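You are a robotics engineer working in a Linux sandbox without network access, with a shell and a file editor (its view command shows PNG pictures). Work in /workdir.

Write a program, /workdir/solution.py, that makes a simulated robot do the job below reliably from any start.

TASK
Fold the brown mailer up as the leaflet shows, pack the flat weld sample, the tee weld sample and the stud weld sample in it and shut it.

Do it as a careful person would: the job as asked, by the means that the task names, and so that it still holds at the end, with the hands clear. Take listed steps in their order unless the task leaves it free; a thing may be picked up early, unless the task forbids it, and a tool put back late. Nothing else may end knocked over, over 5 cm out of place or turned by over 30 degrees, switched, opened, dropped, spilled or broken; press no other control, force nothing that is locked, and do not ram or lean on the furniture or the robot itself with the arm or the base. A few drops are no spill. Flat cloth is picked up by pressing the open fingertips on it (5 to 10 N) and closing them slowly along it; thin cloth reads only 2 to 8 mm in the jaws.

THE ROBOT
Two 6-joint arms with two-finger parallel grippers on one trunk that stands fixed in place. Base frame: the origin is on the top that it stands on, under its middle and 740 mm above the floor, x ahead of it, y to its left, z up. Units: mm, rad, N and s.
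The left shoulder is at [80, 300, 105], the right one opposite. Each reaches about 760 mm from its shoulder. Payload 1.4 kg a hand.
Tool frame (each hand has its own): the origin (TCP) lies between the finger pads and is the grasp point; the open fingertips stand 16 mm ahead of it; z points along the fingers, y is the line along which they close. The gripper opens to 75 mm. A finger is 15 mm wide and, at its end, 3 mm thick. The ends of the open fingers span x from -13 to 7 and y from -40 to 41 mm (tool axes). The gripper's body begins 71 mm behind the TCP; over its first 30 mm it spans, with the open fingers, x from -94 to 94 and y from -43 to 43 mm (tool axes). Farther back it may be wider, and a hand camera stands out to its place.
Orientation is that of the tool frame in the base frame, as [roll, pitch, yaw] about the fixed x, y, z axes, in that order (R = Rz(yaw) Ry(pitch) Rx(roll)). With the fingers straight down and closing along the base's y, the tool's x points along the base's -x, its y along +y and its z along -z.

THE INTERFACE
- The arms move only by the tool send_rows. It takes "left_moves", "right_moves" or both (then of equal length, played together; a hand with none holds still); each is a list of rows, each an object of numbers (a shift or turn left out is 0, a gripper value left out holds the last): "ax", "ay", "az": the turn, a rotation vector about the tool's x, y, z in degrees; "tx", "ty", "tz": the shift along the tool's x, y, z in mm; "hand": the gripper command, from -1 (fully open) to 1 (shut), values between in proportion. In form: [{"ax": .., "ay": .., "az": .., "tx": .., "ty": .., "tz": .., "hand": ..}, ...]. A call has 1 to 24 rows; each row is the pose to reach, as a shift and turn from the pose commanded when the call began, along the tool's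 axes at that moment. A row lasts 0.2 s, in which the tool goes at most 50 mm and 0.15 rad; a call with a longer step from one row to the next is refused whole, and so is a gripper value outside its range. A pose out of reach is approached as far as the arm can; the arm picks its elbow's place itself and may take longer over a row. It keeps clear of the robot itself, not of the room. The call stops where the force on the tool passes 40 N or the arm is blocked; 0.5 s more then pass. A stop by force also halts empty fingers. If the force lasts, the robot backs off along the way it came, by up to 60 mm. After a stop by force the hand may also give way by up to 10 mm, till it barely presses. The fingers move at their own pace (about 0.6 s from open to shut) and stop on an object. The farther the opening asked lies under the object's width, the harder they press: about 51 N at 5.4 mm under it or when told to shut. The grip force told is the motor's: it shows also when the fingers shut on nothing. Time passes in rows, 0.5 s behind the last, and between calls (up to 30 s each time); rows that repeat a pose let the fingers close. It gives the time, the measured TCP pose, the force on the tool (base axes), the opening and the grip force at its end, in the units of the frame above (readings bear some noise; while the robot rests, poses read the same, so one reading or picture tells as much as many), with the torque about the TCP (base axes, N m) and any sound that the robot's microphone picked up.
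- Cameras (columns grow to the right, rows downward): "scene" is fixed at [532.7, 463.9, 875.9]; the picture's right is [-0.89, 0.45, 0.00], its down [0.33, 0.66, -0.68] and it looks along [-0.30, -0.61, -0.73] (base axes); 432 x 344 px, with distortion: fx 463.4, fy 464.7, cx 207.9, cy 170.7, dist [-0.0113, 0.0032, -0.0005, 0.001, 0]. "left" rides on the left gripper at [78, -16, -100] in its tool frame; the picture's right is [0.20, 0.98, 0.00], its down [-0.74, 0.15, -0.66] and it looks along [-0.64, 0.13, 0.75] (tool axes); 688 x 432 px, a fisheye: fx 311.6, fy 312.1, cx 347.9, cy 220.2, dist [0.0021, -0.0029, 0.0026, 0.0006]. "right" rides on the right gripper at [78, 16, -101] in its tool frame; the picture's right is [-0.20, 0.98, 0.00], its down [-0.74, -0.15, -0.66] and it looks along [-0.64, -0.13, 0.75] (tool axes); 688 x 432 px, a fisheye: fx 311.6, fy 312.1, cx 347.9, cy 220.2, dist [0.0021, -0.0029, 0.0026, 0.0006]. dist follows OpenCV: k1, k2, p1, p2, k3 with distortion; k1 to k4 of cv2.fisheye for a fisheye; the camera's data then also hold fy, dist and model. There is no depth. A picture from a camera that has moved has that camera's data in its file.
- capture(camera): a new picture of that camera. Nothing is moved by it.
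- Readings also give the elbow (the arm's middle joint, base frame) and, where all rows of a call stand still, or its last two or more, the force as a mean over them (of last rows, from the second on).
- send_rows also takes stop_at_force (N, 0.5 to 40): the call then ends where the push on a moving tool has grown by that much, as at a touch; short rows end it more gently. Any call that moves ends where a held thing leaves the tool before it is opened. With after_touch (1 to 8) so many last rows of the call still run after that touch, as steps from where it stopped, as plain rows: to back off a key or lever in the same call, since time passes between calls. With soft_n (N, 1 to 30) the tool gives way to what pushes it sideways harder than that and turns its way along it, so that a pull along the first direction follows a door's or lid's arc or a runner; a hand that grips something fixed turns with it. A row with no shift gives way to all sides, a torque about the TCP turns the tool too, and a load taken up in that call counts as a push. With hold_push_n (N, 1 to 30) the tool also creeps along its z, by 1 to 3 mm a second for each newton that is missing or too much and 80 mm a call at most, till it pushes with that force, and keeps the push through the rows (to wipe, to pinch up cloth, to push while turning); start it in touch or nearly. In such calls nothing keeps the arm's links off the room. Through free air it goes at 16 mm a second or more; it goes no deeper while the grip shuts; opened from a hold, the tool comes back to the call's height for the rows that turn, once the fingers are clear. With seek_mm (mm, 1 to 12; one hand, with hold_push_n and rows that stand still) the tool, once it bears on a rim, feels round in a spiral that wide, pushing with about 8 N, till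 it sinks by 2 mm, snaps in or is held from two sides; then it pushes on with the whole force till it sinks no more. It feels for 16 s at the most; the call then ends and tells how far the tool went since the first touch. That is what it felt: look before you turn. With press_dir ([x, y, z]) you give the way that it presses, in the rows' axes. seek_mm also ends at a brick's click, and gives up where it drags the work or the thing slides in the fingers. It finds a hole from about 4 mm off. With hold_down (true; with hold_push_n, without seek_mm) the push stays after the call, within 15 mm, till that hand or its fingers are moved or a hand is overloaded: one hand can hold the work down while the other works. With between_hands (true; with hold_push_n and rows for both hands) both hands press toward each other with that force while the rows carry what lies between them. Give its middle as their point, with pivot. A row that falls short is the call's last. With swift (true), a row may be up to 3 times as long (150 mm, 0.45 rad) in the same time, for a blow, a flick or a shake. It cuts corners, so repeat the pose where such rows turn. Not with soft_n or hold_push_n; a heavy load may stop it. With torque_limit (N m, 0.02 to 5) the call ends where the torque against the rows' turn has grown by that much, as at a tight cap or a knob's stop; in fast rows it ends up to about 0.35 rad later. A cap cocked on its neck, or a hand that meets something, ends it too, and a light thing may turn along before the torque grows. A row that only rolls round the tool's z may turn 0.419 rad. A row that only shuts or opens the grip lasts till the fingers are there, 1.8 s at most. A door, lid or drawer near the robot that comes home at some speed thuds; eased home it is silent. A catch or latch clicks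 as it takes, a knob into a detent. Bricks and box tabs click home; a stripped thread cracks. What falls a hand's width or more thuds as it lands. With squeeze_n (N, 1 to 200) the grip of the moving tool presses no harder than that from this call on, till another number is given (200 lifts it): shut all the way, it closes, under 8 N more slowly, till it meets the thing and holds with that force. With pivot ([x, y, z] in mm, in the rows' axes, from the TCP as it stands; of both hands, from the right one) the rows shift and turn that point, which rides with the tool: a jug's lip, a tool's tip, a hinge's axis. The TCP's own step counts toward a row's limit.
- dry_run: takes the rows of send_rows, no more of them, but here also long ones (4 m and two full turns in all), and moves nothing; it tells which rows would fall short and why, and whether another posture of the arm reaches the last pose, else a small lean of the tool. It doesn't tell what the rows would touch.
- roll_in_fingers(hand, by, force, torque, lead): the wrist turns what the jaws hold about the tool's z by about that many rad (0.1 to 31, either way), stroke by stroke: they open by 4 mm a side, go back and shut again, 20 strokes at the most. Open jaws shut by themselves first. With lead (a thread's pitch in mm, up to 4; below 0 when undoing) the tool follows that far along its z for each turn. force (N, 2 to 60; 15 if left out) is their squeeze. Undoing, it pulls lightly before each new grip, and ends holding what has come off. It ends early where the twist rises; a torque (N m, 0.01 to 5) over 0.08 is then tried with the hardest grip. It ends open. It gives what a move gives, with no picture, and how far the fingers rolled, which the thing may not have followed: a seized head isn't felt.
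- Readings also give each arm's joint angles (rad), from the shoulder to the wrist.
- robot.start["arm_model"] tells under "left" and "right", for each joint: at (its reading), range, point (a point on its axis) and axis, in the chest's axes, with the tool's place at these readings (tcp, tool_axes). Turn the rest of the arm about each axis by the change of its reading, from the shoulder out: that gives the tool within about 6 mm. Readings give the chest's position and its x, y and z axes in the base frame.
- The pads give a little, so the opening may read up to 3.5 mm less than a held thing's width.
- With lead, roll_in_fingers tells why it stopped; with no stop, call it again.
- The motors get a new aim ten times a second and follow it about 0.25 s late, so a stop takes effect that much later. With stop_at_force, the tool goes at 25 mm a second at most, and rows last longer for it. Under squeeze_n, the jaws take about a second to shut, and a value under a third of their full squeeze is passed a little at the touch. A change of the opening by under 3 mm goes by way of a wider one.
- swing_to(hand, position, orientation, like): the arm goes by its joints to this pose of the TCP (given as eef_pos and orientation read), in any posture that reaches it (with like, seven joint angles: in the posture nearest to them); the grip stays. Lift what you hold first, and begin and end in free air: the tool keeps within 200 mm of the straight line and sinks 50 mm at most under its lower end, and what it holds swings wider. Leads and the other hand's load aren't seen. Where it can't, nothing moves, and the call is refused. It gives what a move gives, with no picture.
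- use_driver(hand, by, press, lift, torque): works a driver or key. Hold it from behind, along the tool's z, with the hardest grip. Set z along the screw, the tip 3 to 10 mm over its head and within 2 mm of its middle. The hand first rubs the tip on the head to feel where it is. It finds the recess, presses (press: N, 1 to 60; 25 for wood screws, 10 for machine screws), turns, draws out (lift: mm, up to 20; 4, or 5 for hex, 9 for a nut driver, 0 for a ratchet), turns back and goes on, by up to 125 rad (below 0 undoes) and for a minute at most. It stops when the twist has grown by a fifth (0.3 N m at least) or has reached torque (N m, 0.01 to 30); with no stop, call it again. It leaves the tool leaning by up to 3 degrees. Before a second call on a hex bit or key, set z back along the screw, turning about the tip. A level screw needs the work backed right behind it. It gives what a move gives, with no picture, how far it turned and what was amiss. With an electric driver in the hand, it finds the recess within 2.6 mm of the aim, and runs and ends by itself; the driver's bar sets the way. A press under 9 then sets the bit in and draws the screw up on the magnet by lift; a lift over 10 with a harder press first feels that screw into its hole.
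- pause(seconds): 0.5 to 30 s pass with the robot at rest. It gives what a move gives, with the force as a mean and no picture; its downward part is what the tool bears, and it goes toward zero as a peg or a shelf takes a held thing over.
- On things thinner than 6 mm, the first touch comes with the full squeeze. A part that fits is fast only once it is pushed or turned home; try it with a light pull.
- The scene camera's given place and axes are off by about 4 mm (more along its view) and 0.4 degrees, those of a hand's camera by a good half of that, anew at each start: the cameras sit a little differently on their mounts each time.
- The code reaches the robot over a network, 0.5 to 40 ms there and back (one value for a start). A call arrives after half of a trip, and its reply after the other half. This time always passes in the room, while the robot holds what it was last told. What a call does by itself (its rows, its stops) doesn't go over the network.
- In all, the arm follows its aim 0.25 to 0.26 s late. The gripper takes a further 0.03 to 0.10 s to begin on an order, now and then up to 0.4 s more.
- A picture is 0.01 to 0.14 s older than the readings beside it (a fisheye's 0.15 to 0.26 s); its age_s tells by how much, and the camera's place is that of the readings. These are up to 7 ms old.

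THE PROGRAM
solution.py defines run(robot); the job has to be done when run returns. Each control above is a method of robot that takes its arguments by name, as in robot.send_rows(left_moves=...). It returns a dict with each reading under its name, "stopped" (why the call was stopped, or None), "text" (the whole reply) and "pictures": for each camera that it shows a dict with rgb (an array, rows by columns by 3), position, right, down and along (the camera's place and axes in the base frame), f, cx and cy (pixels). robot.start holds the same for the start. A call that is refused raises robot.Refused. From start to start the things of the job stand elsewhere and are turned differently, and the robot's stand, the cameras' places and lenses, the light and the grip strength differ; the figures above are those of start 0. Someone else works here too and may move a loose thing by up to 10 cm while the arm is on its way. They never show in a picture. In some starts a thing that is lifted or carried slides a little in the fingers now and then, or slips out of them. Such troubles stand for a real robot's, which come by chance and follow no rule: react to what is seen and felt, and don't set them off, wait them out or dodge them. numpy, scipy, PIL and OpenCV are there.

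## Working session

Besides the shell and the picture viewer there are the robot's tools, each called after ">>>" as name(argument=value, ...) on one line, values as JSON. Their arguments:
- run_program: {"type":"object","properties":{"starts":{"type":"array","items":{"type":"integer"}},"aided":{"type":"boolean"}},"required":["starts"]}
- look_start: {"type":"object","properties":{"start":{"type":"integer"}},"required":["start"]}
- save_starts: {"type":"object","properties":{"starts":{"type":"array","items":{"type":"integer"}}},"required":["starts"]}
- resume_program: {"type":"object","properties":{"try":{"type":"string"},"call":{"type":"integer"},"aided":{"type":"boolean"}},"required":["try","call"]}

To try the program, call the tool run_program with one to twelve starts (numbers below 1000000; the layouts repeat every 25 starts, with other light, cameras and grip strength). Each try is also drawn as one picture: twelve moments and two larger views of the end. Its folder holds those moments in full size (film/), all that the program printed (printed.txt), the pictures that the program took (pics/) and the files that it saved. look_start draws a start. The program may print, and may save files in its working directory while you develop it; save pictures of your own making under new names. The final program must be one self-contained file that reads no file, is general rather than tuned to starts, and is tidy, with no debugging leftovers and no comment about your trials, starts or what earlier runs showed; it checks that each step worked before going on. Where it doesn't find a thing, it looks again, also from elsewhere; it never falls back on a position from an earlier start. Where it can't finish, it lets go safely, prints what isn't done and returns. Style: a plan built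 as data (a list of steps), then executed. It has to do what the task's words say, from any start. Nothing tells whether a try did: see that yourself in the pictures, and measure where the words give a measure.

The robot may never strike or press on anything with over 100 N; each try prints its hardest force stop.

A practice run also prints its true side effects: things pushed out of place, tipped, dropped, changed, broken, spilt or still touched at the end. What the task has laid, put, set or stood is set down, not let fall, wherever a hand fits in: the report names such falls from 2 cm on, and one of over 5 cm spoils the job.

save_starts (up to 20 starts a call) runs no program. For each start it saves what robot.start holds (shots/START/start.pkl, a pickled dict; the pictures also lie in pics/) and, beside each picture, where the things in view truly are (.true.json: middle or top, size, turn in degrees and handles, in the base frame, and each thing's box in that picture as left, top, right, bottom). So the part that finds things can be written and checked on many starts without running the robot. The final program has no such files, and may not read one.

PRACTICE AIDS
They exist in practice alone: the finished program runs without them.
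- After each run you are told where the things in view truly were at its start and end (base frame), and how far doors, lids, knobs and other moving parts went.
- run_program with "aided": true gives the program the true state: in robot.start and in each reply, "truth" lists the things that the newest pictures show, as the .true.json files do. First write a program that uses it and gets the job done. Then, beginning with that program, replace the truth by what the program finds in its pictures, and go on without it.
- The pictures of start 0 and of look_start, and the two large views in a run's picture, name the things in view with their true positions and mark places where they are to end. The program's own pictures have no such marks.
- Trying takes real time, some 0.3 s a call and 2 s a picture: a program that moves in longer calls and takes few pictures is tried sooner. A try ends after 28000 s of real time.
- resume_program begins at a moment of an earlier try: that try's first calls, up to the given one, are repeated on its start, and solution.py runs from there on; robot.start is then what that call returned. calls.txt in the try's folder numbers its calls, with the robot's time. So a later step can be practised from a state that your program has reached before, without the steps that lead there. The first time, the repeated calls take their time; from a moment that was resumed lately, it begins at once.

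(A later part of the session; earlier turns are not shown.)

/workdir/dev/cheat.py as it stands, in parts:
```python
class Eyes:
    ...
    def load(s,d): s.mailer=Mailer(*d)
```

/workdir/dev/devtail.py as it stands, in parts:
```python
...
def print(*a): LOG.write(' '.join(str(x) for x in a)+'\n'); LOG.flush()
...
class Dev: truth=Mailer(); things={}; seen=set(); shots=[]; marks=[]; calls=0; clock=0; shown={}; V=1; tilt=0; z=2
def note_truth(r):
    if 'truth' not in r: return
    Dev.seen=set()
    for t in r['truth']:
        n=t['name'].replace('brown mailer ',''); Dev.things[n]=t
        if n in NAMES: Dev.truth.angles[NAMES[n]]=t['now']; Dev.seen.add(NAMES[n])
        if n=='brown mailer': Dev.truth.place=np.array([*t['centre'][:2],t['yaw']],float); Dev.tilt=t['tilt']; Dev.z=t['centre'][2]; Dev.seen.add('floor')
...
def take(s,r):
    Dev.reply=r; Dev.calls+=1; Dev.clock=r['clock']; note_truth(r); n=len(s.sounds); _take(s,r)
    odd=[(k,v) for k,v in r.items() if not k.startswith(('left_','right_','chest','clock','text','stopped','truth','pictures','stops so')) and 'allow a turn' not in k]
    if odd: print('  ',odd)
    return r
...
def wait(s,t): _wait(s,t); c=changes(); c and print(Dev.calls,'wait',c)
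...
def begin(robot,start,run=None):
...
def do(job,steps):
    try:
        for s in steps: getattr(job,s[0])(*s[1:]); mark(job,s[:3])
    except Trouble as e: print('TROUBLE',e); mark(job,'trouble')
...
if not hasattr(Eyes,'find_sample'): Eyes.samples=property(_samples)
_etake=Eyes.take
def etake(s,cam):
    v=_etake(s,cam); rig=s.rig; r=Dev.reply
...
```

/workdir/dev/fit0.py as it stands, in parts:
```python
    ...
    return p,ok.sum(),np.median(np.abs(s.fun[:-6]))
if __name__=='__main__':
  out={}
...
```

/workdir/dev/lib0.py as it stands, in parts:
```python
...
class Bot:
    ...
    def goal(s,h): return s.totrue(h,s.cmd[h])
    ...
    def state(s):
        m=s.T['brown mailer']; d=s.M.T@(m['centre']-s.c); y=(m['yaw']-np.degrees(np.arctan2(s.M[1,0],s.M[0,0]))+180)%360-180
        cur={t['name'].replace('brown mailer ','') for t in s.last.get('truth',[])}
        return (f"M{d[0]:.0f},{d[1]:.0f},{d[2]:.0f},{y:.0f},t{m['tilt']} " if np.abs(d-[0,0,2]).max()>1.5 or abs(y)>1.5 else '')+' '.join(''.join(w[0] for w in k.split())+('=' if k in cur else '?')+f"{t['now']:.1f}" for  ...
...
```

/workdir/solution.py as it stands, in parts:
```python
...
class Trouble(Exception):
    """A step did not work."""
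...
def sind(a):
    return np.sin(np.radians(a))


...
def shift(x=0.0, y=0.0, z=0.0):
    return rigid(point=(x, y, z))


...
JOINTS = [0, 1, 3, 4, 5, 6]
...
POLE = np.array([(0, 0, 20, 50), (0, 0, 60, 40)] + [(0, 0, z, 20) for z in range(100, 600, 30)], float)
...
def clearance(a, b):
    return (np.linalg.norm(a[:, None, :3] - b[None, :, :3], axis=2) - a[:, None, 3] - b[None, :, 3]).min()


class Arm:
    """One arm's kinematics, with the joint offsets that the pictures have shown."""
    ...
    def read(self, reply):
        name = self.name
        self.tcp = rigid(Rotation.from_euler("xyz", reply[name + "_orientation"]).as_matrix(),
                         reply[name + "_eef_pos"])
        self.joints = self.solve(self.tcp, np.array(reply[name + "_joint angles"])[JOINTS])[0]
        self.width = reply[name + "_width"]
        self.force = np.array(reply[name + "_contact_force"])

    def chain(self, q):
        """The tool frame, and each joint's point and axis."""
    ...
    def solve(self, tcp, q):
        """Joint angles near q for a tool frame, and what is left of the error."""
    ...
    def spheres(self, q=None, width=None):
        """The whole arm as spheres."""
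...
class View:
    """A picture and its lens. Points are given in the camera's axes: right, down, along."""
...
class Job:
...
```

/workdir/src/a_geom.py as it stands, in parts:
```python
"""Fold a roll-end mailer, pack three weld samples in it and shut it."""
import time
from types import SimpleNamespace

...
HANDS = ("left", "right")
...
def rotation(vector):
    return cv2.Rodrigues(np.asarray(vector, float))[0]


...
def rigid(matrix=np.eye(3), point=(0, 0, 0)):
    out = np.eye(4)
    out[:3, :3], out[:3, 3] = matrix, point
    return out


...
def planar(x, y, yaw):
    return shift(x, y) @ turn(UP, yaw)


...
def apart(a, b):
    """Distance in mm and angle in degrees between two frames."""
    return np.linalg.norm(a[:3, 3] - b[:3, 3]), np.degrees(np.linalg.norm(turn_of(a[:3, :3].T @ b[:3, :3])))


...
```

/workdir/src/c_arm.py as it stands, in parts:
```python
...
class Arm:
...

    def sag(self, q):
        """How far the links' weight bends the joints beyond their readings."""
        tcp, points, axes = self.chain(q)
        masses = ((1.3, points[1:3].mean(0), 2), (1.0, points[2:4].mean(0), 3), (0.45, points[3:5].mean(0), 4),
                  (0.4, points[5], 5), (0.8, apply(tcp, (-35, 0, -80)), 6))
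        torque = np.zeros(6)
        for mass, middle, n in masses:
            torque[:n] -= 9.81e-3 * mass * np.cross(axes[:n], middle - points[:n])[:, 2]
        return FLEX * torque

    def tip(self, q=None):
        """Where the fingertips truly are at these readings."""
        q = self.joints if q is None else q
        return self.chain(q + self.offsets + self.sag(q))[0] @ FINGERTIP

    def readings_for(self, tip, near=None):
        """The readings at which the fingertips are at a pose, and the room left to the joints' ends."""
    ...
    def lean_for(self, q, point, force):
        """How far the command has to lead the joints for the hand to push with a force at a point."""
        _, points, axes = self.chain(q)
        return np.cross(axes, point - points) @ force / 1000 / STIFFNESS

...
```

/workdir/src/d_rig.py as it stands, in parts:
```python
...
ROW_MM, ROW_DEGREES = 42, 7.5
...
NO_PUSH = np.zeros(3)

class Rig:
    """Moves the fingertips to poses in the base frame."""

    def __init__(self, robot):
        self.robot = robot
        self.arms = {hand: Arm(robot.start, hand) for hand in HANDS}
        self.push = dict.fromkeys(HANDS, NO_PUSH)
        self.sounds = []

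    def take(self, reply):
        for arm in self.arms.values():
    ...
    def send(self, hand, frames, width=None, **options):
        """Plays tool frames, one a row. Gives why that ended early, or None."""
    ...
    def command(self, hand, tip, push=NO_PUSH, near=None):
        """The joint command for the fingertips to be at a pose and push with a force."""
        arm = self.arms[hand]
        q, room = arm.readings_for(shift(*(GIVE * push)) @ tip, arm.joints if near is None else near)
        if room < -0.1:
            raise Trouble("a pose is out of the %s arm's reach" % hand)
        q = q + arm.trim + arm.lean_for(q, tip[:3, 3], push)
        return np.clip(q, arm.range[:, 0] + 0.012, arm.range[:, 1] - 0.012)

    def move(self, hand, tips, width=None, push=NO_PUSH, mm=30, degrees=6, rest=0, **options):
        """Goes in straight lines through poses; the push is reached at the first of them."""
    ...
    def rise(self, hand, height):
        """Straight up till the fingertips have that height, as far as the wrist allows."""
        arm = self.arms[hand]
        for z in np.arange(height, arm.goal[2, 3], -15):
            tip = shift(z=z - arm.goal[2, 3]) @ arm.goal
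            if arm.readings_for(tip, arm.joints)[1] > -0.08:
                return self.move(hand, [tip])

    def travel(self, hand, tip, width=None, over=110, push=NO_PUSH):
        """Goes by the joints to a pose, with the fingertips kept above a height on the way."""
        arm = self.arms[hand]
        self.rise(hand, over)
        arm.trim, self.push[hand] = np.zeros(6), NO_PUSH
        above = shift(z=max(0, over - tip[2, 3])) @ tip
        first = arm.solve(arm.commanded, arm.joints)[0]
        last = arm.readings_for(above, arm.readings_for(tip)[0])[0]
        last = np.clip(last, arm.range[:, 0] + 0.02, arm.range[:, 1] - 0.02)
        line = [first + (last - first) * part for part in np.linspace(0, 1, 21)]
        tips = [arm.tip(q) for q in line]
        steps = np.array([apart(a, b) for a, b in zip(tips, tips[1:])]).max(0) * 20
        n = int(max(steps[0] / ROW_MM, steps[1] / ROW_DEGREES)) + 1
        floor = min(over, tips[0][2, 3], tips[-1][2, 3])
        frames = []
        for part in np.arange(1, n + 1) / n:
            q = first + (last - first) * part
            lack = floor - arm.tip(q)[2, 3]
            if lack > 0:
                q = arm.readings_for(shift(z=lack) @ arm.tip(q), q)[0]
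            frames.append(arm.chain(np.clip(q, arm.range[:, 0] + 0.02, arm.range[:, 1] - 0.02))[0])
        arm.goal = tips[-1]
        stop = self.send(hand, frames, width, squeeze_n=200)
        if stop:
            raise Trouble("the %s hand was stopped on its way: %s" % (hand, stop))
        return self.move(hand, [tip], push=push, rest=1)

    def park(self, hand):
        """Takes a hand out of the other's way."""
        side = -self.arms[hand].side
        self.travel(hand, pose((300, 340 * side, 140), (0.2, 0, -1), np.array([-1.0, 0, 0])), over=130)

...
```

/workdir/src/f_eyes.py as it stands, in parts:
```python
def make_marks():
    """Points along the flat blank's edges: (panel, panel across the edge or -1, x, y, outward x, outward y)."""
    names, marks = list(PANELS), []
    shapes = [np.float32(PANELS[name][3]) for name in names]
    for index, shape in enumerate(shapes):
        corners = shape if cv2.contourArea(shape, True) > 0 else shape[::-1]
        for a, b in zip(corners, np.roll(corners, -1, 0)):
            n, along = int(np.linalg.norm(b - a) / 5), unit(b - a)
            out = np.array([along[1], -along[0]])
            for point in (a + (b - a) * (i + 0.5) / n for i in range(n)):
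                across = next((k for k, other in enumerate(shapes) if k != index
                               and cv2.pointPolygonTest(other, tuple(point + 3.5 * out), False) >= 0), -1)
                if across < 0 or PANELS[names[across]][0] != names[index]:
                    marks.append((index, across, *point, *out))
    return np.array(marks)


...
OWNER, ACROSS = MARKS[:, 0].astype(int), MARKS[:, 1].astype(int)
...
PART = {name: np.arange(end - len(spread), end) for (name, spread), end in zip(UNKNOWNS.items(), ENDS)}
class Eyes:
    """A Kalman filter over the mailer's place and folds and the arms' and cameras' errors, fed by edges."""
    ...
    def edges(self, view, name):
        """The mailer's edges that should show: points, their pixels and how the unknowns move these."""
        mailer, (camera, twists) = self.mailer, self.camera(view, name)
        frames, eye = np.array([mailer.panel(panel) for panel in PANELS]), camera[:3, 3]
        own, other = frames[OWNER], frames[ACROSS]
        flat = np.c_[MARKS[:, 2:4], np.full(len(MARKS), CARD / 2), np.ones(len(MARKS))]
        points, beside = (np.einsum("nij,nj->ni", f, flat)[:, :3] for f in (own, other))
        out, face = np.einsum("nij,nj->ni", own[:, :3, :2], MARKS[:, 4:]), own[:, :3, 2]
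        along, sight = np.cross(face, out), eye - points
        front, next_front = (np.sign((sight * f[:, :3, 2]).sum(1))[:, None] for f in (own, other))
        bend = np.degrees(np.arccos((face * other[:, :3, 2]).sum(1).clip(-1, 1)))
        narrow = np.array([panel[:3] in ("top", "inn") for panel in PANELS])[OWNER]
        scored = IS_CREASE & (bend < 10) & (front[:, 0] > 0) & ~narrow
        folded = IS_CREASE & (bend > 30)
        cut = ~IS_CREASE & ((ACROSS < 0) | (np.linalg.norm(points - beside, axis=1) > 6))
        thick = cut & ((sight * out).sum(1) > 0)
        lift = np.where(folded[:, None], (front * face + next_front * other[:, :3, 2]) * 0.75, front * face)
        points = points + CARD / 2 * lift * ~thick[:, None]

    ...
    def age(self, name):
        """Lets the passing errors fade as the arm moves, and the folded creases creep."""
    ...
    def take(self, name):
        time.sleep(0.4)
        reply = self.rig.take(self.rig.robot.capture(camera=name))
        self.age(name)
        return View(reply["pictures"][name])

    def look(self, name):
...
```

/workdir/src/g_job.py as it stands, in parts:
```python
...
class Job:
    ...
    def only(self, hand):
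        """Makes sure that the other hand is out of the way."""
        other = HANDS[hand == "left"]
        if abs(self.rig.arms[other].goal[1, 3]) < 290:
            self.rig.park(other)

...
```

>>> run_program(starts=[3], aided=true)

```text
start 3: the program crashed; ended at 0 s after 1 calls; force stops 0; side effects: none; picture: runs/025_start3/film.png
truly, at the start (base frame, mm): brown mailer middle [223.0, -50.0, 2.0], turned 75.0 degrees; flat weld sample middle [326.0, 233.0, 9.0], turned 83.0 degrees; brown mailer inside top [219.0, -49.0, 3.0], turned 75.0 degrees; tee weld sample middle [134.0, 122.0, 9.0], turned -169.0 degrees; stud weld sample middle [-3.0, 135.0, 11.0], turned 159.0 degrees; brown mailer left front ear middle [274.0, -174.0, 2.0], turned to -0.0 degrees (shut 90.0, open 0.0); brown mailer right inner wall middle [271.0, 130.0, 2.0], turned to -0.0 degrees (shut 90.0, open 0.0); brown mailer right wall top middle [262.0, 98.0, 2.0], turned to -0.0 degrees (shut 90.0, open 0.0); brown mailer left inner wall middle [176.0, -229.0, 2.0], turned to -0.0 degrees (shut 90.0, open 0.0); brown mailer left wall top middle [184.0, -198.0, 2.0], turned to -0.0 degrees (shut 90.0, open 0.0); brown mailer left outer wall middle [193.0, -165.0, 2.0], turned to -0.0 degrees (shut 90.0, open 0.0); brown mailer front wall middle [302.0, -71.0, 2.0], turned to 0.0 degrees (shut 90.0, open 0.0); brown mailer right front ear middle [328.0, 34.0, 2.0], turned to -0.0 degrees (shut 90.0, open 0.0); brown mailer right outer wall middle [253.0, 65.0, 2.0], turned to -0.0 degrees (shut 90.0, open 0.0); brown mailer right back ear middle [173.0, 75.0, 2.0], turned to 0.0 degrees (shut 90.0, open 0.0); brown mailer left back ear middle [118.0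, -133.0, 2.0], turned to 0.0 degrees (shut 90.0, open 0.0)
truly, at the end (base frame, mm): brown mailer middle [223.0, -50.0, 2.0], turned 75.0 degrees; flat weld sample middle [326.0, 233.0, 9.0], turned 83.0 degrees; brown mailer inside top [219.0, -49.0, 3.0], turned 75.0 degrees; tee weld sample middle [134.0, 122.0, 9.0], turned -169.0 degrees; stud weld sample middle [-3.0, 135.0, 11.0], turned 159.0 degrees; brown mailer left front ear middle [274.0, -174.0, 2.0], turned to -0.0 degrees (shut 90.0, open 0.0); brown mailer right inner wall middle [271.0, 130.0, 2.0], turned to -0.0 degrees (shut 90.0, open 0.0); brown mailer right wall top middle [262.0, 98.0, 2.0], turned to -0.0 degrees (shut 90.0, open 0.0); brown mailer left inner wall middle [176.0, -229.0, 2.0], turned to -0.0 degrees (shut 90.0, open 0.0); brown mailer left wall top middle [184.0, -198.0, 2.0], turned to -0.0 degrees (shut 90.0, open 0.0); brown mailer left outer wall middle [193.0, -165.0, 2.0], turned to -0.0 degrees (shut 90.0, open 0.0); brown mailer front wall middle [302.0, -71.0, 2.0], turned to 0.0 degrees (shut 90.0, open 0.0); brown mailer right front ear middle [328.0, 34.0, 2.0], turned to -0.0 degrees (shut 90.0, open 0.0); brown mailer right outer wall middle [253.0, 65.0, 2.0], turned to -0.0 degrees (shut 90.0, open 0.0); brown mailer right back ear middle [173.0, 75.0, 2.0], turned to 0.0 degrees (shut 90.0, open 0.0); brown mailer left back ear middle [118.0, -133.0, 2.0], turned to 0.0 degrees (shut 90.0, open 0.0)
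truly, parts that move: brown mailer left front ear turns from 90 (shut) to 0 (open) degrees: -0 at the start, -0 to -0 on the way, -0 at the end; brown mailer right inner wall turns from 90 (shut) to 0 (open) degrees: -0 at the start, -0 to -0 on the way, -0 at the end; brown mailer right wall top turns from 90 (shut) to 0 (open) degrees: -0 at the start, -0 to -0 on the way, -0 at the end; brown mailer left inner wall turns from 90 (shut) to 0 (open) degrees: -0 at the start, -0 to -0 on the way, -0 at the end; brown mailer left wall top turns from 90 (shut) to 0 (open) degrees: -0 at the start, -0 to -0 on the way, -0 at the end; brown mailer left outer wall turns from 90 (shut) to 0 (open) degrees: -0 at the start, -0 to -0 on the way, -0 at the end; brown mailer front wall turns from 90 (shut) to 0 (open) degrees: 0 at the start, 0 to 0 on the way, 0 at the end; brown mailer right front ear turns from 90 (shut) to 0 (open) degrees: -0 at the start, -0 to -0 on the way, -0 at the end
Traceback (most recent call last):
  File "solution.py", line 1098, in run
    do(job,[('find_mailer',),('survey','right'),('survey','left'),('carry','left','flat',planar(265,385,0)),('carry','left','tee',planar(270,310,0))])
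    ~~^^^^^^^^^^^^^^^^^^^^^^^^^^^^^^^^^^^^^^^^^^^^^^^^^^^^^^^^^^^^^^^^^^^^^^^^^^^^^^^^^^^^^^^^^^^^^^^^^^^^^^^^^^^^^^^^^^^^^^^^^^^^^^^^^^^^^^^^^^^^^^^^
  File "solution.py", line 1074, in do
    for s in steps: getattr(job,s[0])(*s[1:]); mark(job,s[:3])
                    ~~~~~~~~~~~~~~~~~^^^^^^^^
  File "solution.py", line 883, in find_mailer
    if not eyes.locate(eyes.take("scene"), "scene", 480, 180):
                       ~~~~~~~~~^^^^^^^^^
  File "solution.py", line 1085, in etake
    v=_etake(s,cam); rig=s.rig; r=Dev.reply
  File "solution.py", line 826, in take
    reply = self.rig.take(self.rig.robot.capture(camera=name))
  File "solution.py", line 1042, in take
    Dev.reply=r; Dev.calls+=1; Dev.clock=r['clock']; note_truth(r); n=len(s.sounds); _take(s,r)
                                         ~^^^^^^^^^
KeyError: 'clock'
```

```bash
cd /workdir; dev/log 150
```

```text
  File "solution.py", line 1085, in etake
    v=_etake(s,cam); rig=s.rig; r=Dev.reply
  File "solution.py", line 826, in take
    reply = self.rig.take(self.rig.robot.capture(camera=name))
  File "solution.py", line 1042, in take
    Dev.reply=r; Dev.calls+=1; Dev.clock=r['clock']; note_truth(r); n=len(s.sounds); _take(s,r)
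                                         ~^^^^^^^^^
KeyError: 'clock'
/workdir/runs/025_start3
```

```bash
cd /workdir; python3 - <<'E'
p='src/f_eyes.py'; s=open(p).read()
s=s.replace('''        time.sleep(0.4)
        reply = self.rig.take(self.rig.robot.capture(camera=name))
        self.age(name)
        return View(reply["pictures"][name])
''','''        self.rig.wait(0.5)
        self.age(name)
        return View(self.rig.robot.capture(camera=name)["pictures"][name])
''')
open(p,'w').write(s)
p='src/a_geom.py'; s=open(p).read()
s=s.replace('import time\n',''); open(p,'w').write(s)
p='dev/devtail.py'; s=open(p).read()
s=s.replace("    v=_etake(s,cam); rig=s.rig; r=Dev.reply\n","""    rig=s.rig; rig.wait(0.5); s.age(cam); r=rig.robot.capture(camera=cam); Dev.calls+=1; note_truth(r); v=View(r['pictures'][cam])
""").replace("_etake=Eyes.take\n","")
open(p,'w').write(s)
E
cat > dev/fake2 <<'E'
#!/usr/bin/env python3
# fake2 start [run call]: offline pass of solution.py with a perfect robot and blind eyes; prints margins per step
import sys,os,pickle,json,glob,numpy as np
os.makedirs('/tmp/fake',exist_ok=True); os.chdir('/tmp/fake')
G={'__name__':'x'}; exec(compile(open('/workdir/solution.py').read(),'solution.py','exec'),G); globals().update({k:v for k,v in G.items() if k not in('print','__name__')})
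n=int(sys.argv[1]); st=pickle.load(open(f'/workdir/shots/{n%25}/start.pkl','rb')); T={}
for f in glob.glob(f'/workdir/shots/{n%25}/pics/*.true.json'):
    t=json.load(open(f)); T.update({x['name']:x for x in (t if isinstance(t,list) else t['things'])})
st['truth']=list(T.values())
class R:
    Refused=Exception
    def __init__(s):
        s.start=st; s.a={h:Arm(st,h) for h in HANDS}; s.clock=0; s.pics=0; s.reset()
        if len(sys.argv)>2:
            m=[m for m in pickle.load(open(glob.glob(f'/workdir/runs/{sys.argv[2]}_*/marks.pkl')[0],'rb')) if m['calls']==int(sys.argv[3])][-1]
            for h in HANDS: s.a[h].__dict__.update(m['arms'][h])
            s.clock=m['clock']; s.start=dict(st,**s.reply()); s.start.pop('truth')
    def reset(s): s.w=dict(gap=999,pole=999,table=999,short=0)
    def reply(s):
        r=dict(clock=s.clock,stopped=None,text='')
        for h,a in s.a.items():
            q=np.zeros(7); q[JOINTS]=a.joints; t=a.chain(a.joints)[0]
            r.update({h+'_eef_pos':t[:3,3],h+'_orientation':Rotation.from_matrix(t[:3,:3]).as_euler('xyz'),h+'_joint angles':q,h+'_width':a.width,h+'_contact_force':np.zeros(3),h+'_wrist_torque':np.zeros(3),h+'_finger_force':0})
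        return r
    def send_rows(s,left_moves=None,right_moves=None,**o):
        M={h:m for h,m in(('left',left_moves),('right',right_moves)) if m}; c0={h:s.a[h].commanded for h in M}
        for i in range(len(list(M.values())[0])):
            for h in M:
                a=s.a[h]; m=M[h][i]; t=c0[h]@rigid(rotation(np.radians([m['ax'],m['ay'],m['az']])),[m['tx'],m['ty'],m['tz']]); d=apart(a.commanded,t); assert d[0]<=50 and d[1]<8.59,d
                a.commanded=t; q=a.solve(t,a.joints)[0]; a.joints=np.clip(q,a.range[:,0],a.range[:,1]); s.w['short']=max(s.w['short'],np.degrees(abs(q-a.joints).max()))
                if 'hand' in m: a.width=max(2,37.5*(1-m['hand']))
                a.offsets=JOB[0].rig.arms[h].offsets; S=a.spheres(); s.w['pole']=min(s.w['pole'],clearance(S,POLE)); Z=S[:-2][S[:-2,3]>7]; s.w['table']=min(s.w['table'],(Z[:,2]-Z[:,3]).min())
            s.w['gap']=min(s.w['gap'],clearance(s.a['left'].spheres(),s.a['right'].spheres())); s.clock+=.2
        s.clock+=.5; return s.reply()
    def pause(s,seconds): s.clock+=seconds; return s.reply()
    def capture(s,camera): s.pics+=1; return dict(pictures=st['pictures'])
JOB=[]; _init=Job.__init__
def init(s,r): _init(s,r); JOB.append(s)
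Job.__init__=init; r=R()
def look(s,cam,*a,**k): r.pics+=1; Dev.truth=s.mailer; return True
def locate(s,*a): s.state[:3]=Dev.truth.place; return True
Eyes.look=look; Eyes.locate=locate; Eyes.fit=lambda *a:True
if len(sys.argv)==2: Eyes.see_fingers=lambda *a:None
def mark(job,label): print(Dev.calls,label,'t=%.0f pics=%d'%(r.clock,r.pics),{k:round(v) for k,v in r.w.items()}); r.reset()
G['mark']=mark; G['print']=lambda *a:print(*a) if str(a[0]).startswith(('TROU','#')) else None
G['FAKE']=1; G['run'](r)
E
chmod +x dev/fake2; dev/mk2 <<'E'
def run(robot):
    job=begin(robot,3); Dev.V=1
    do(job,[('find_mailer',),('survey','right'),('survey','left'),('carry','left','flat',planar(265,385,0)),('carry','left','tee',planar(270,310,0))])
    for h in HANDS: print(job.eyes.state[PART[h+' joints']],np.sqrt(np.diag(job.eyes.doubt))[PART[h+' joints']],job.eyes.state[PART[h]])
    Dev.V=2
    do(job,[('raise_flap','right',['front'],25,61,80),('drag','right',(330,0,108))])
E
dev/fake2 3
```

```text
2 ('find_mailer',) t=0 pics=1 {'gap': 999, 'pole': 999, 'table': 999, 'short': 0}
11 ('survey', 'right') t=16 pics=5 {'gap': 215, 'pole': 9, 'table': 111, 'short': 0}
20 ('survey', 'left') t=31 pics=8 {'gap': 169, 'pole': -5, 'table': 111, 'short': 0}
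32 ('carry', 'left', 'flat') t=49 pics=11 {'gap': 311, 'pole': 90, 'table': 34, 'short': 0}
45 ('carry', 'left', 'tee') t=67 pics=14 {'gap': 247, 'pole': 63, 'table': 34, 'short': 0}
76 ('raise_flap', 'right', ['front']) t=136 pics=18 {'gap': 101, 'pole': 56, 'table': 5, 'short': 0}
85 ('drag', 'right', (330, 0, 108)) t=146 pics=20 {'gap': 96, 'pole': 163, 'table': 71, 'short': 0}
```

```bash
cd /workdir; python3 - <<'E'
p='src/d_rig.py'; s=open(p).read()
a=s.index('    def travel('); b=s.index('    def park(')
s=s[:a]+'''    def route(self, hand, first, last, over, bulge):
        """Joint angles on a way between two postures that keeps its height and bulges away from the trunk."""
        arm = self.arms[hand]
        tips = [arm.tip(first + (last - first) * part) for part in np.linspace(0, 1, 11)]
        steps = np.array([apart(a, b) for a, b in zip(tips, tips[1:])]).max(0) * 10
        n = int(max((steps[0] + 2 * bulge) / ROW_MM, steps[1] / ROW_DEGREES)) + 1
        floor, way = min(over, tips[0][2, 3], tips[-1][2, 3]), []
        for part in np.arange(1, n + 1) / n:
            q = first + (last - first) * part
            lack = max(0, floor - arm.tip(q)[2, 3])
            if lack or bulge:
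                q = arm.readings_for(shift(bulge * sind(180 * part), 0, lack) @ arm.tip(q), q)[0]
            way.append(arm.within(q))
        return way

    def travel(self, hand, tip, width=None, over=110, push=NO_PUSH):
        """Goes by the joints to a pose, with the fingertips kept above a height on the way."""
        arm = self.arms[hand]
        self.rise(hand, over)
        arm.trim, self.push[hand] = np.zeros(6), NO_PUSH
        above = shift(z=max(0, over - tip[2, 3])) @ tip
        first = arm.solve(arm.commanded, arm.joints)[0]
        last = arm.within(arm.readings_for(above, arm.readings_for(tip)[0])[0])
        others = np.vstack([POLE, self.arms[other(hand)].spheres()])
        way = max((self.route(hand, first, last, over, bulge) for bulge in (0, 50, 110)),
                  key=lambda way: min(25, *(clearance(arm.spheres(q, 75), others) for q in way)))
        arm.goal = arm.tip(last)
        stop = self.send(hand, [arm.chain(q)[0] for q in way], width, squeeze_n=200)
        if stop:
            raise Trouble("the %s hand was stopped on its way: %s" % (hand, stop))
        if apart(arm.goal, tip)[0] > 1 or push.any():
            self.move(hand, [tip], push=push)

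'''+s[b:]
s=s.replace('''        q = q + arm.trim + arm.lean_for(q, tip[:3, 3], push)
        return np.clip(q, arm.range[:, 0] + 0.012, arm.range[:, 1] - 0.012)
''','''        return arm.within(q + arm.trim + arm.lean_for(q, tip[:3, 3], push))
''')
s=s.replace('''

class Rig:''','''

def other(hand):
    return HANDS[hand == "left"]


class Rig:''')
open(p,'w').write(s)
p='src/c_arm.py'; s=open(p).read()
s=s.replace('''    def sag(self''','''    def within(self, q):
        return np.clip(q, self.range[:, 0] + 0.012, self.range[:, 1] - 0.012)

    def sag(self''')
open(p,'w').write(s)
p='src/g_job.py'; s=open(p).read()
s=s.replace('''        other = HANDS[hand == "left"]
        if abs(self.rig.arms[other].goal[1, 3]) < 290:
            self.rig.park(other)''','''        if self.rig.arms[other(hand)].goal[1, 3] * self.rig.arms[hand].side < 290:
            self.rig.park(other(hand))''')
open(p,'w').write(s)
p='src/f_eyes.py'; s=open(p).read()
s=s.replace("own, other = frames[OWNER]","own, next_to = frames[OWNER]").replace("in (own, other)","in (own, next_to)").replace("other[:, :3, 2]","next_to[:, :3, 2]").replace("for k, other in enumerate(shapes)","for k, outline in enumerate(shapes)").replace("pointPolygonTest(other,","pointPolygonTest(outline,")
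open(p,'w').write(s)
E
tail -6 solution.py > /tmp/exp; dev/mk2 < /tmp/exp; dev/fake2 3
```

```text
2 ('find_mailer',) t=0 pics=1 {'gap': 999, 'pole': 999, 'table': 999, 'short': 0}
7 ('survey', 'right') t=12 pics=5 {'gap': 215, 'pole': 9, 'table': 111, 'short': 0}
12 ('survey', 'left') t=23 pics=8 {'gap': 169, 'pole': 29, 'table': 111, 'short': 0}
24 ('carry', 'left', 'flat') t=42 pics=11 {'gap': 311, 'pole': 90, 'table': 34, 'short': 0}
37 ('carry', 'left', 'tee') t=59 pics=14 {'gap': 247, 'pole': 63, 'table': 34, 'short': 0}
68 ('raise_flap', 'right', ['front']) t=128 pics=18 {'gap': 101, 'pole': 56, 'table': 5, 'short': 0}
77 ('drag', 'right', (330, 0, 108)) t=137 pics=20 {'gap': 96, 'pole': 163, 'table': 71, 'short': 0}
```

>>> run_program(starts=[3], aided=true)

```text
start 3: the program ran to its end; ended at 296 s after 184 calls; force stops 3, the hardest at 40 N; side effects: none; picture: runs/026_start3/film.png
truly, at the start (base frame, mm): brown mailer middle [223.0, -50.0, 2.0], turned 75.0 degrees; flat weld sample middle [326.0, 233.0, 9.0], turned 83.0 degrees; brown mailer inside top [219.0, -49.0, 3.0], turned 75.0 degrees; tee weld sample middle [134.0, 122.0, 9.0], turned -169.0 degrees; stud weld sample middle [-3.0, 135.0, 11.0], turned 159.0 degrees; brown mailer left front ear middle [274.0, -174.0, 2.0], turned to -0.0 degrees (shut 90.0, open 0.0); brown mailer right inner wall middle [271.0, 130.0, 2.0], turned to -0.0 degrees (shut 90.0, open 0.0); brown mailer right wall top middle [262.0, 98.0, 2.0], turned to -0.0 degrees (shut 90.0, open 0.0); brown mailer left inner wall middle [176.0, -229.0, 2.0], turned to -0.0 degrees (shut 90.0, open 0.0); brown mailer left wall top middle [184.0, -198.0, 2.0], turned to -0.0 degrees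 (shut 90.0, open 0.0); brown mailer left outer wall middle [193.0, -165.0, 2.0], turned to -0.0 degrees (shut 90.0, open 0.0); brown mailer front wall middle [302.0, -71.0, 2.0], turned to 0.0 degrees (shut 90.0, open 0.0); brown mailer right front ear middle [328.0, 34.0, 2.0], turned to -0.0 degrees (shut 90.0, open 0.0); brown mailer right outer wall middle [253.0, 65.0, 2.0], turned to -0.0 degrees (shut 90.0, open 0.0); brown mailer right back ear middle [173.0, 75.0, 2.0], turned to 0.0 degrees (shut 90.0, open 0.0); brown mailer left back ear middle [118.0, -133.0, 2.0], turned to 0.0 degrees (shut 90.0, open 0.0)
truly, at the end (base frame, mm): brown mailer middle [339.0, -9.0, 2.0], turned 106.0 degrees; flat weld sample middle [352.0, 310.0, 9.0], turned 84.0 degrees; brown mailer inside top [335.0, -10.0, 3.0], turned 106.0 degrees; tee weld sample middle [277.0, 304.0, 9.0], turned -91.0 degrees; stud weld sample middle [-3.0, 135.0, 11.0], turned 159.0 degrees; brown mailer front wall middle [392.0, 6.0, 31.0], turned to 82.8 degrees (shut 90.0, open 0.0); brown mailer right front ear middle [363.0, 110.0, 30.0], turned to -1.2 degrees (shut 90.0, open 0.0); brown mailer right outer wall middle [306.0, 106.0, 2.0], turned to 0.1 degrees (shut 90.0, open 0.0); brown mailer left front ear middle [422.0, -97.0, 30.0], turned to -1.2 degrees (shut 90.0, open 0.0); brown mailer right wall top middle [297.0, 138.0, 2.0], turned to 0.0 degrees (shut 90.0, open 0.0); brown mailer right inner wall middle [288.0, 170.0, 2.0], turned to -0.1 degrees (shut 90.0, open 0.0); brown mailer back wall middle [260.0, -31.0, 2.0], turned to -0.0 degrees (shut 90.0, open 0.0); brown mailer right back ear middle [232.0, 72.0, 2.0], turned to 0.8 degrees (shut 90.0, open 0.0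); brown mailer left outer wall middle [371.0, -124.0, 2.0], turned to 0.8 degrees (shut 90.0, open 0.0); brown mailer left wall top middle [380.0, -156.0, 2.0], turned to 0.1 degrees (shut 90.0, open 0.0); brown mailer left back ear middle [291.0, -134.0, 2.0], turned to 1.3 degrees (shut 90.0, open 0.0)
truly, parts that move: brown mailer left front ear turns from 90 (shut) to 0 (open) degrees: -0 at the start, -9.7 to -0 on the way, -1.2 at the end; brown mailer right inner wall turns from 90 (shut) to 0 (open) degrees: -0 at the start, -0.1 to -0 on the way, -0.1 at the end; brown mailer right wall top turns from 90 (shut) to 0 (open) degrees: -0 at the start, -0 to -0 on the way, 0 at the end; brown mailer left inner wall turns from 90 (shut) to 0 (open) degrees: -0 at the start, -0 to -0 on the way, -0 at the end; brown mailer left wall top turns from 90 (shut) to 0 (open) degrees: -0 at the start, -0.2 to 0.1 on the way, 0.1 at the end; brown mailer left outer wall turns from 90 (shut) to 0 (open) degrees: -0 at the start, -0 to 1.3 on the way, 0.8 at the end; brown mailer front wall turns from 90 (shut) to 0 (open) degrees: 0 at the start, 0 to 139.6 on the way, 82.8 at the end; brown mailer right front ear turns from 90 (shut) to 0 (open) degrees: -0 at the start, -8.4 to -0 on the way, -1.2 at the end
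```

```bash
cd /workdir; dev/log 150
```

```text
1 wait M223,-50,75
== 2 ('find_mailer',) t=1
6 look r 367/404 d 4,2,1 
9 look r 368/406 d 4,2,0 
12 look r 310/334 d 3,0,1 
15 look r 338/375 d 3,1,1 
== 15 ('survey', 'right') t=19
21 look l 332/391 d -9,0,-1 
24 look l 342/401 d -9,1,-1 
27 look l 317/366 d -10,6,0 
== 27 ('survey', 'left') t=36
31 look l 24/33 d -9,7,1 
42 look l 40/45 d -9,7,1 
47 look l 57/61 d -9,7,1 
== 47 ('carry', 'left', 'flat') t=61
52 look l 179/218 d -9,7,1 
61 look l 64/72 d -9,7,2 
66 look l 90/102 d -9,7,2 
== 66 ('carry', 'left', 'tee') t=82
[-0. -0.1 1.3 3.5 3.5 2.3] [1.3 0.2 0.2 0.3 0.2 0.3] [-2.2 -1.2 -2.9 -0.2 0. 0.1]
[ 0. 0.1 0.7 0.1 0.4 -0.2] [1.4 0.4 0.3 0.3 0.3 0.7] [ 2. -0.5 1.8 -0.1 0.1 0. ]
67 r 31,-68,90 e 0,-1,0 F -5,3,-2 w75.0 
68 r 31,-69,56 e -3,0,3 F 0,1,2 w75.0 
70 look r 241/264 d -8,6,2 
71 r 32,-69,10 e -1,0,4 F 0,0,3 w75.0 
72 r 32,-69,10 e 1,0,1 F 0,1,3 w75.0 
73 r 32,-69,1 e 4,-2,-2 F 2,0,24 w74.6 
74 r 31,-66,1 e 3,-1,-2 F 3,0,25 w66.1 M226,-50,75 
75 r 31,-61,12 e 3,-1,-2 F 0,-4,26 w65.0 front=21 
77 r 32,-65,13 e 3,-2,-2 F 0,0,26 w74.0 front=7 
78 r 31,-66,28 e 3,-1,-5 F -1,0,-4 w74.8 
79 r 31,-66,80 e 8,0,-7 F 0,-1,-3 w74.8 
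80 r 31,-67,83 e 3,-1,-2 F -7,4,-2 w74.8 
82 look r 251/267 d -8,5,2 
83 r 31,-69,10 e -1,1,-2 F 0,1,2 w74.8 
84 r 31,-69,10 e 2,-2,-2 F -3,2,-1 w74.8 
85 r 31,-69,10 e 1,-1,-1 F 3,0,0 w74.8 
86 r 31,-69,10 e 0,0,-1 F 3,-1,-2 w74.8 
87 r 31,-69,1 e 2,-2,-1 F 3,2,21 w74.4 
88 r 31,-66,1 e 3,-2,-1 F -3,1,20 w63.5 M228,-51,75 
89 r 31,-56,18 e 3,-3,-1 F 2,-7,20 w61.5 front=41 
91 r 31,-61,21 e 3,-3,0 F 0,-2,18 w73.9 front=20 
92 r 31,-66,36 e 1,1,-4 F 1,-1,-4 w75.0 M223,-50,75 
93 r 31,-66,80 e 5,0,-4 F 1,-1,-3 w75.0 
94 r 31,-71,83 e 1,-1,1 F -7,4,-2 w75.0 
96 look r 227/243 d -8,6,2 
97 r 32,-68,10 e -2,2,2 F -1,1,3 w75.0 
98 r 32,-68,10 e 0,1,0 F -1,0,2 w75.0 
99 r 32,-68,1 e 4,-2,-1 F -4,5,24 w74.6 
100 r 31,-63,1 e 4,-2,-1 F 2,0,26 w63.9 M228,-51,75 
101 r 31,-56,9 e 5,-4,-1 F 2,-2,22 w56.3 front=41 
102 r 30,-54,15 e 5,-5,0 F 2,-5,21 w51.3 M225,-50,76 front=56 
103 r 30,-48,19 e 5,-6,0 F -1,-6,22 w51.2 front=70 
105 r 30,-58,27 e 5,-6,1 F 2,-4,20 w73.6 front=39 
106 r 30,-63,42 e 1,-1,-5 F 1,0,-4 w75.0 M220,-49,76 
107 r 30,-63,80 e 3,-1,-4 F 1,-1,-3 w75.0 
108 r 30,-71,83 e 1,-3,1 F -7,4,-3 w75.0 
110 look r 252/267 d -9,5,2 front:36/39 
111 r 31,-65,10 e -2,-2,2 F 1,1,2 w70.0 
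112 r 31,-65,10 e 0,-1,0 F 0,0,3 w70.0 
113 r 31,-65,1 e 3,-2,-2 F -1,0,26 w69.8 
114 r 32,-58,1 e 2,1,1 F 0,1,4 w49.0 M226,-51,75 front=43 STOP stopped in row 1 (right hand): the force on the tool passed its limit at 40 N (the reading
115 r 31,-49,5 e 2,-6,-1 F 1,-3,24 w49.6 front=52 
116 r 31,-49,9 e 2,-5,-1 F -2,-4,24 w49.5 front=59 
117 r 31,-48,12 e 1,-5,-1 F 1,-3,23 w49.3 front=67 
118 wait M224,-51,76
119 r 32,-60,17 e 2,-5,1 F 0,0,24 w74.0 front=39 
120 r 31,-63,32 e 1,0,-4 F 0,-1,-4 w75.0 M222,-50,76 
121 r 31,-63,80 e 1,0,-4 F -2,0,-2 w75.0 
122 r 31,-65,83 e 2,-1,-1 F -5,2,-1 w75.0 
124 look r 256/269 d -7,6,2 
125 r 31,-66,10 e -1,-2,0 F 0,1,2 w70.0 
126 r 31,-66,10 e -1,0,-1 F -3,2,0 w70.0 
127 r 31,-66,10 e 0,1,-2 F 5,-2,0 w70.0 
128 r 31,-66,10 e 0,1,-1 F 0,1,-3 w70.0 
129 r 31,-66,1 e 5,-2,-1 F 2,-1,22 w69.8 
130 r 32,-58,1 e 4,6,1 F 0,0,4 w29.8 M230,-53,76 front=60 STOP stopped in row 1 (right hand): the force on the tool passed its limit at 40 N (the reading
131 r 31,-39,4 e 5,-9,-1 F 1,-5,23 w30.8 front=71 
132 r 31,-39,7 e 6,-8,0 F 0,-3,23 w30.6 front=79 
133 r 31,-38,9 e 5,-7,-1 F 3,-3,22 w30.3 front=87 
135 r 32,-59,17 e 4,-7,0 F 2,-1,22 w73.6 front=50 
136 r 31,-61,32 e -1,-3,-5 F 0,-1,-4 w74.6 M227,-52,76 
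137 r 31,-61,80 e 4,-6,-6 F 0,-1,-3 w74.6 
138 r 32,-64,83 e 1,-3,-1 F -7,3,-3 w74.6 
140 look r 243/264 d -8,6,2 
141 r 31,-60,10 e -2,-1,2 F 0,1,2 w60.6 
142 r 31,-60,10 e 0,0,-1 F -1,1,2 w60.6 
143 r 31,-60,1 e 3,-1,-2 F 4,-2,25 w60.5 
144 r 32,-59,1 e 3,0,0 F -5,2,4 w57.5 STOP stopped in row 1 (right hand): the force on the tool passed its limit at 40 N (the reading
145 r 32,-58,6 e 2,1,-3 F 2,-3,25 w57.2 
146 r 32,-57,10 e 2,2,-3 F 2,-2,27 w57.0 
147 r 32,-56,14 e 2,2,-2 F 2,-2,27 w56.8 front=59 
149 r 32,-64,17 e 2,1,-2 F 0,1,26 w73.9 front=50 
150 r 32,-65,32 e 0,1,-5 F 4,0,-1 w74.8 
151 r 32,-65,80 e 2,-1,-6 F 0,-1,-2 w74.8 
152 r 32,-68,83 e 0,-1,-2 F -7,4,-3 w74.8 
154 look r 237/264 d -8,6,2 
155 r 32,-60,10 e 0,1,1 F -3,1,2 w59.8 
156 r 32,-60,10 e -1,1,0 F -2,2,3 w59.8 
157 r 32,-60,1 e 1,0,-2 F 2,2,27 w59.6 
158 r 32,-52,1 e 0,13,-1 F -1,3,26 w8.3 M235,-55,76 front=84 
159 r 33,-45,19 e 0,4,-6 F -1,0,-2 w2.6 M218,-54,77 t3z5 front=102 back=3 
160 r 33,-45,19 e 0,4,-6 F 6,-1,0 w2.3 t3z5 
161 r 31,-34,10 e -1,-3,13 F -2,6,25 w6.0 t11z12 front=134 back=12 fe+=-2 
162 r 31,-34,10 e -2,-3,9 F -6,8,30 w6.0 t10z11 
163 r 31,-34,10 e -2,-4,7 F -8,6,33 w6.0 t9z10 back=9 fe-=-2 
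164 r 30,-34,10 e -2,-3,6 F -1,5,34 w6.0 M220,-53,79 t9z10 front=136 outer+=2 
165 wait t6z7 front=140 back=6 fe+=-8 fe-=-10
166 r 27,-43,19 e 6,4,-12 F -7,2,2 w2.3 M225,-49,76 front=91 back=-0 fe+=-1 fe-=-1 
167 r 28,-44,19 e 12,10,-13 F -5,2,0 w40.3 front=83 
168 r 28,-44,80 e 20,6,-16 F 1,-1,-2 w40.3 
169 r 29,-72,83 e 17,4,-13 F -8,4,-2 w75.0 
171 look r 175/191 d -8,7,2 front ear+:-4/-1 front ear-:-4/-1 
== 171 ('raise_flap', 'right', ['front']) t=282
172 r 29,-72,100 e 20,3,-14 F -7,4,-2 w75.0 
173 r 31,-41,100 e 0,-2,-3 F 1,-1,-1 w60.0 
174 r 31,-41,92 e -3,1,-2 F 7,-2,2 w60.0 
176 look r 175/184 d -8,7,2 front ear+:-4/-1 front ear-:-4/-1 
177 r 31,-42,41 e -1,1,0 F 0,0,3 w60.0 
178 r 32,-43,41 e -1,1,-2 F -2,2,0 w2.5 M223,-49,76 front=89 
179 r 34,-43,43 e 3,-1,-1 F -1,2,0 w2.4 M339,-5,106 t1z4 
180 r 38,-45,41 e -1,0,-2 F 6,-9,5 w2.4 M339,-9,106 
181 r 38,-45,41 e 0,0,-2 F 1,-1,2 w50.1 front=83 
182 r 38,-45,55 e 8,-11,-2 F 0,0,1 w50.1 
184 look r 165/181 d -9,9,2 front ear-:-4/-1 
== 184 ('drag', 'right', (330, 0, 108)) t=296
/workdir/runs/026_start3
```

```bash
cd /workdir/runs/026_start3; ls film; sed -n '158,168p' calls.txt
```

```text
00_0s.png
01_14s.png
02_31s.png
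03_54s.png
04_70s.png
05_86s.png
06_114s.png
07_141s.png
08_171s.png
09_212s.png
10_249s.png
11_296s.png
158 249.0 s send_rows
159 251.3 s send_rows
160 252.2 s send_rows
161 255.3 s send_rows
162 256.2 s send_rows
163 257.1 s send_rows
164 258.1 s send_rows
165 273.6 s pause
166 277.4 s send_rows
167 278.5 s send_rows
168 279.7 s send_rows
```

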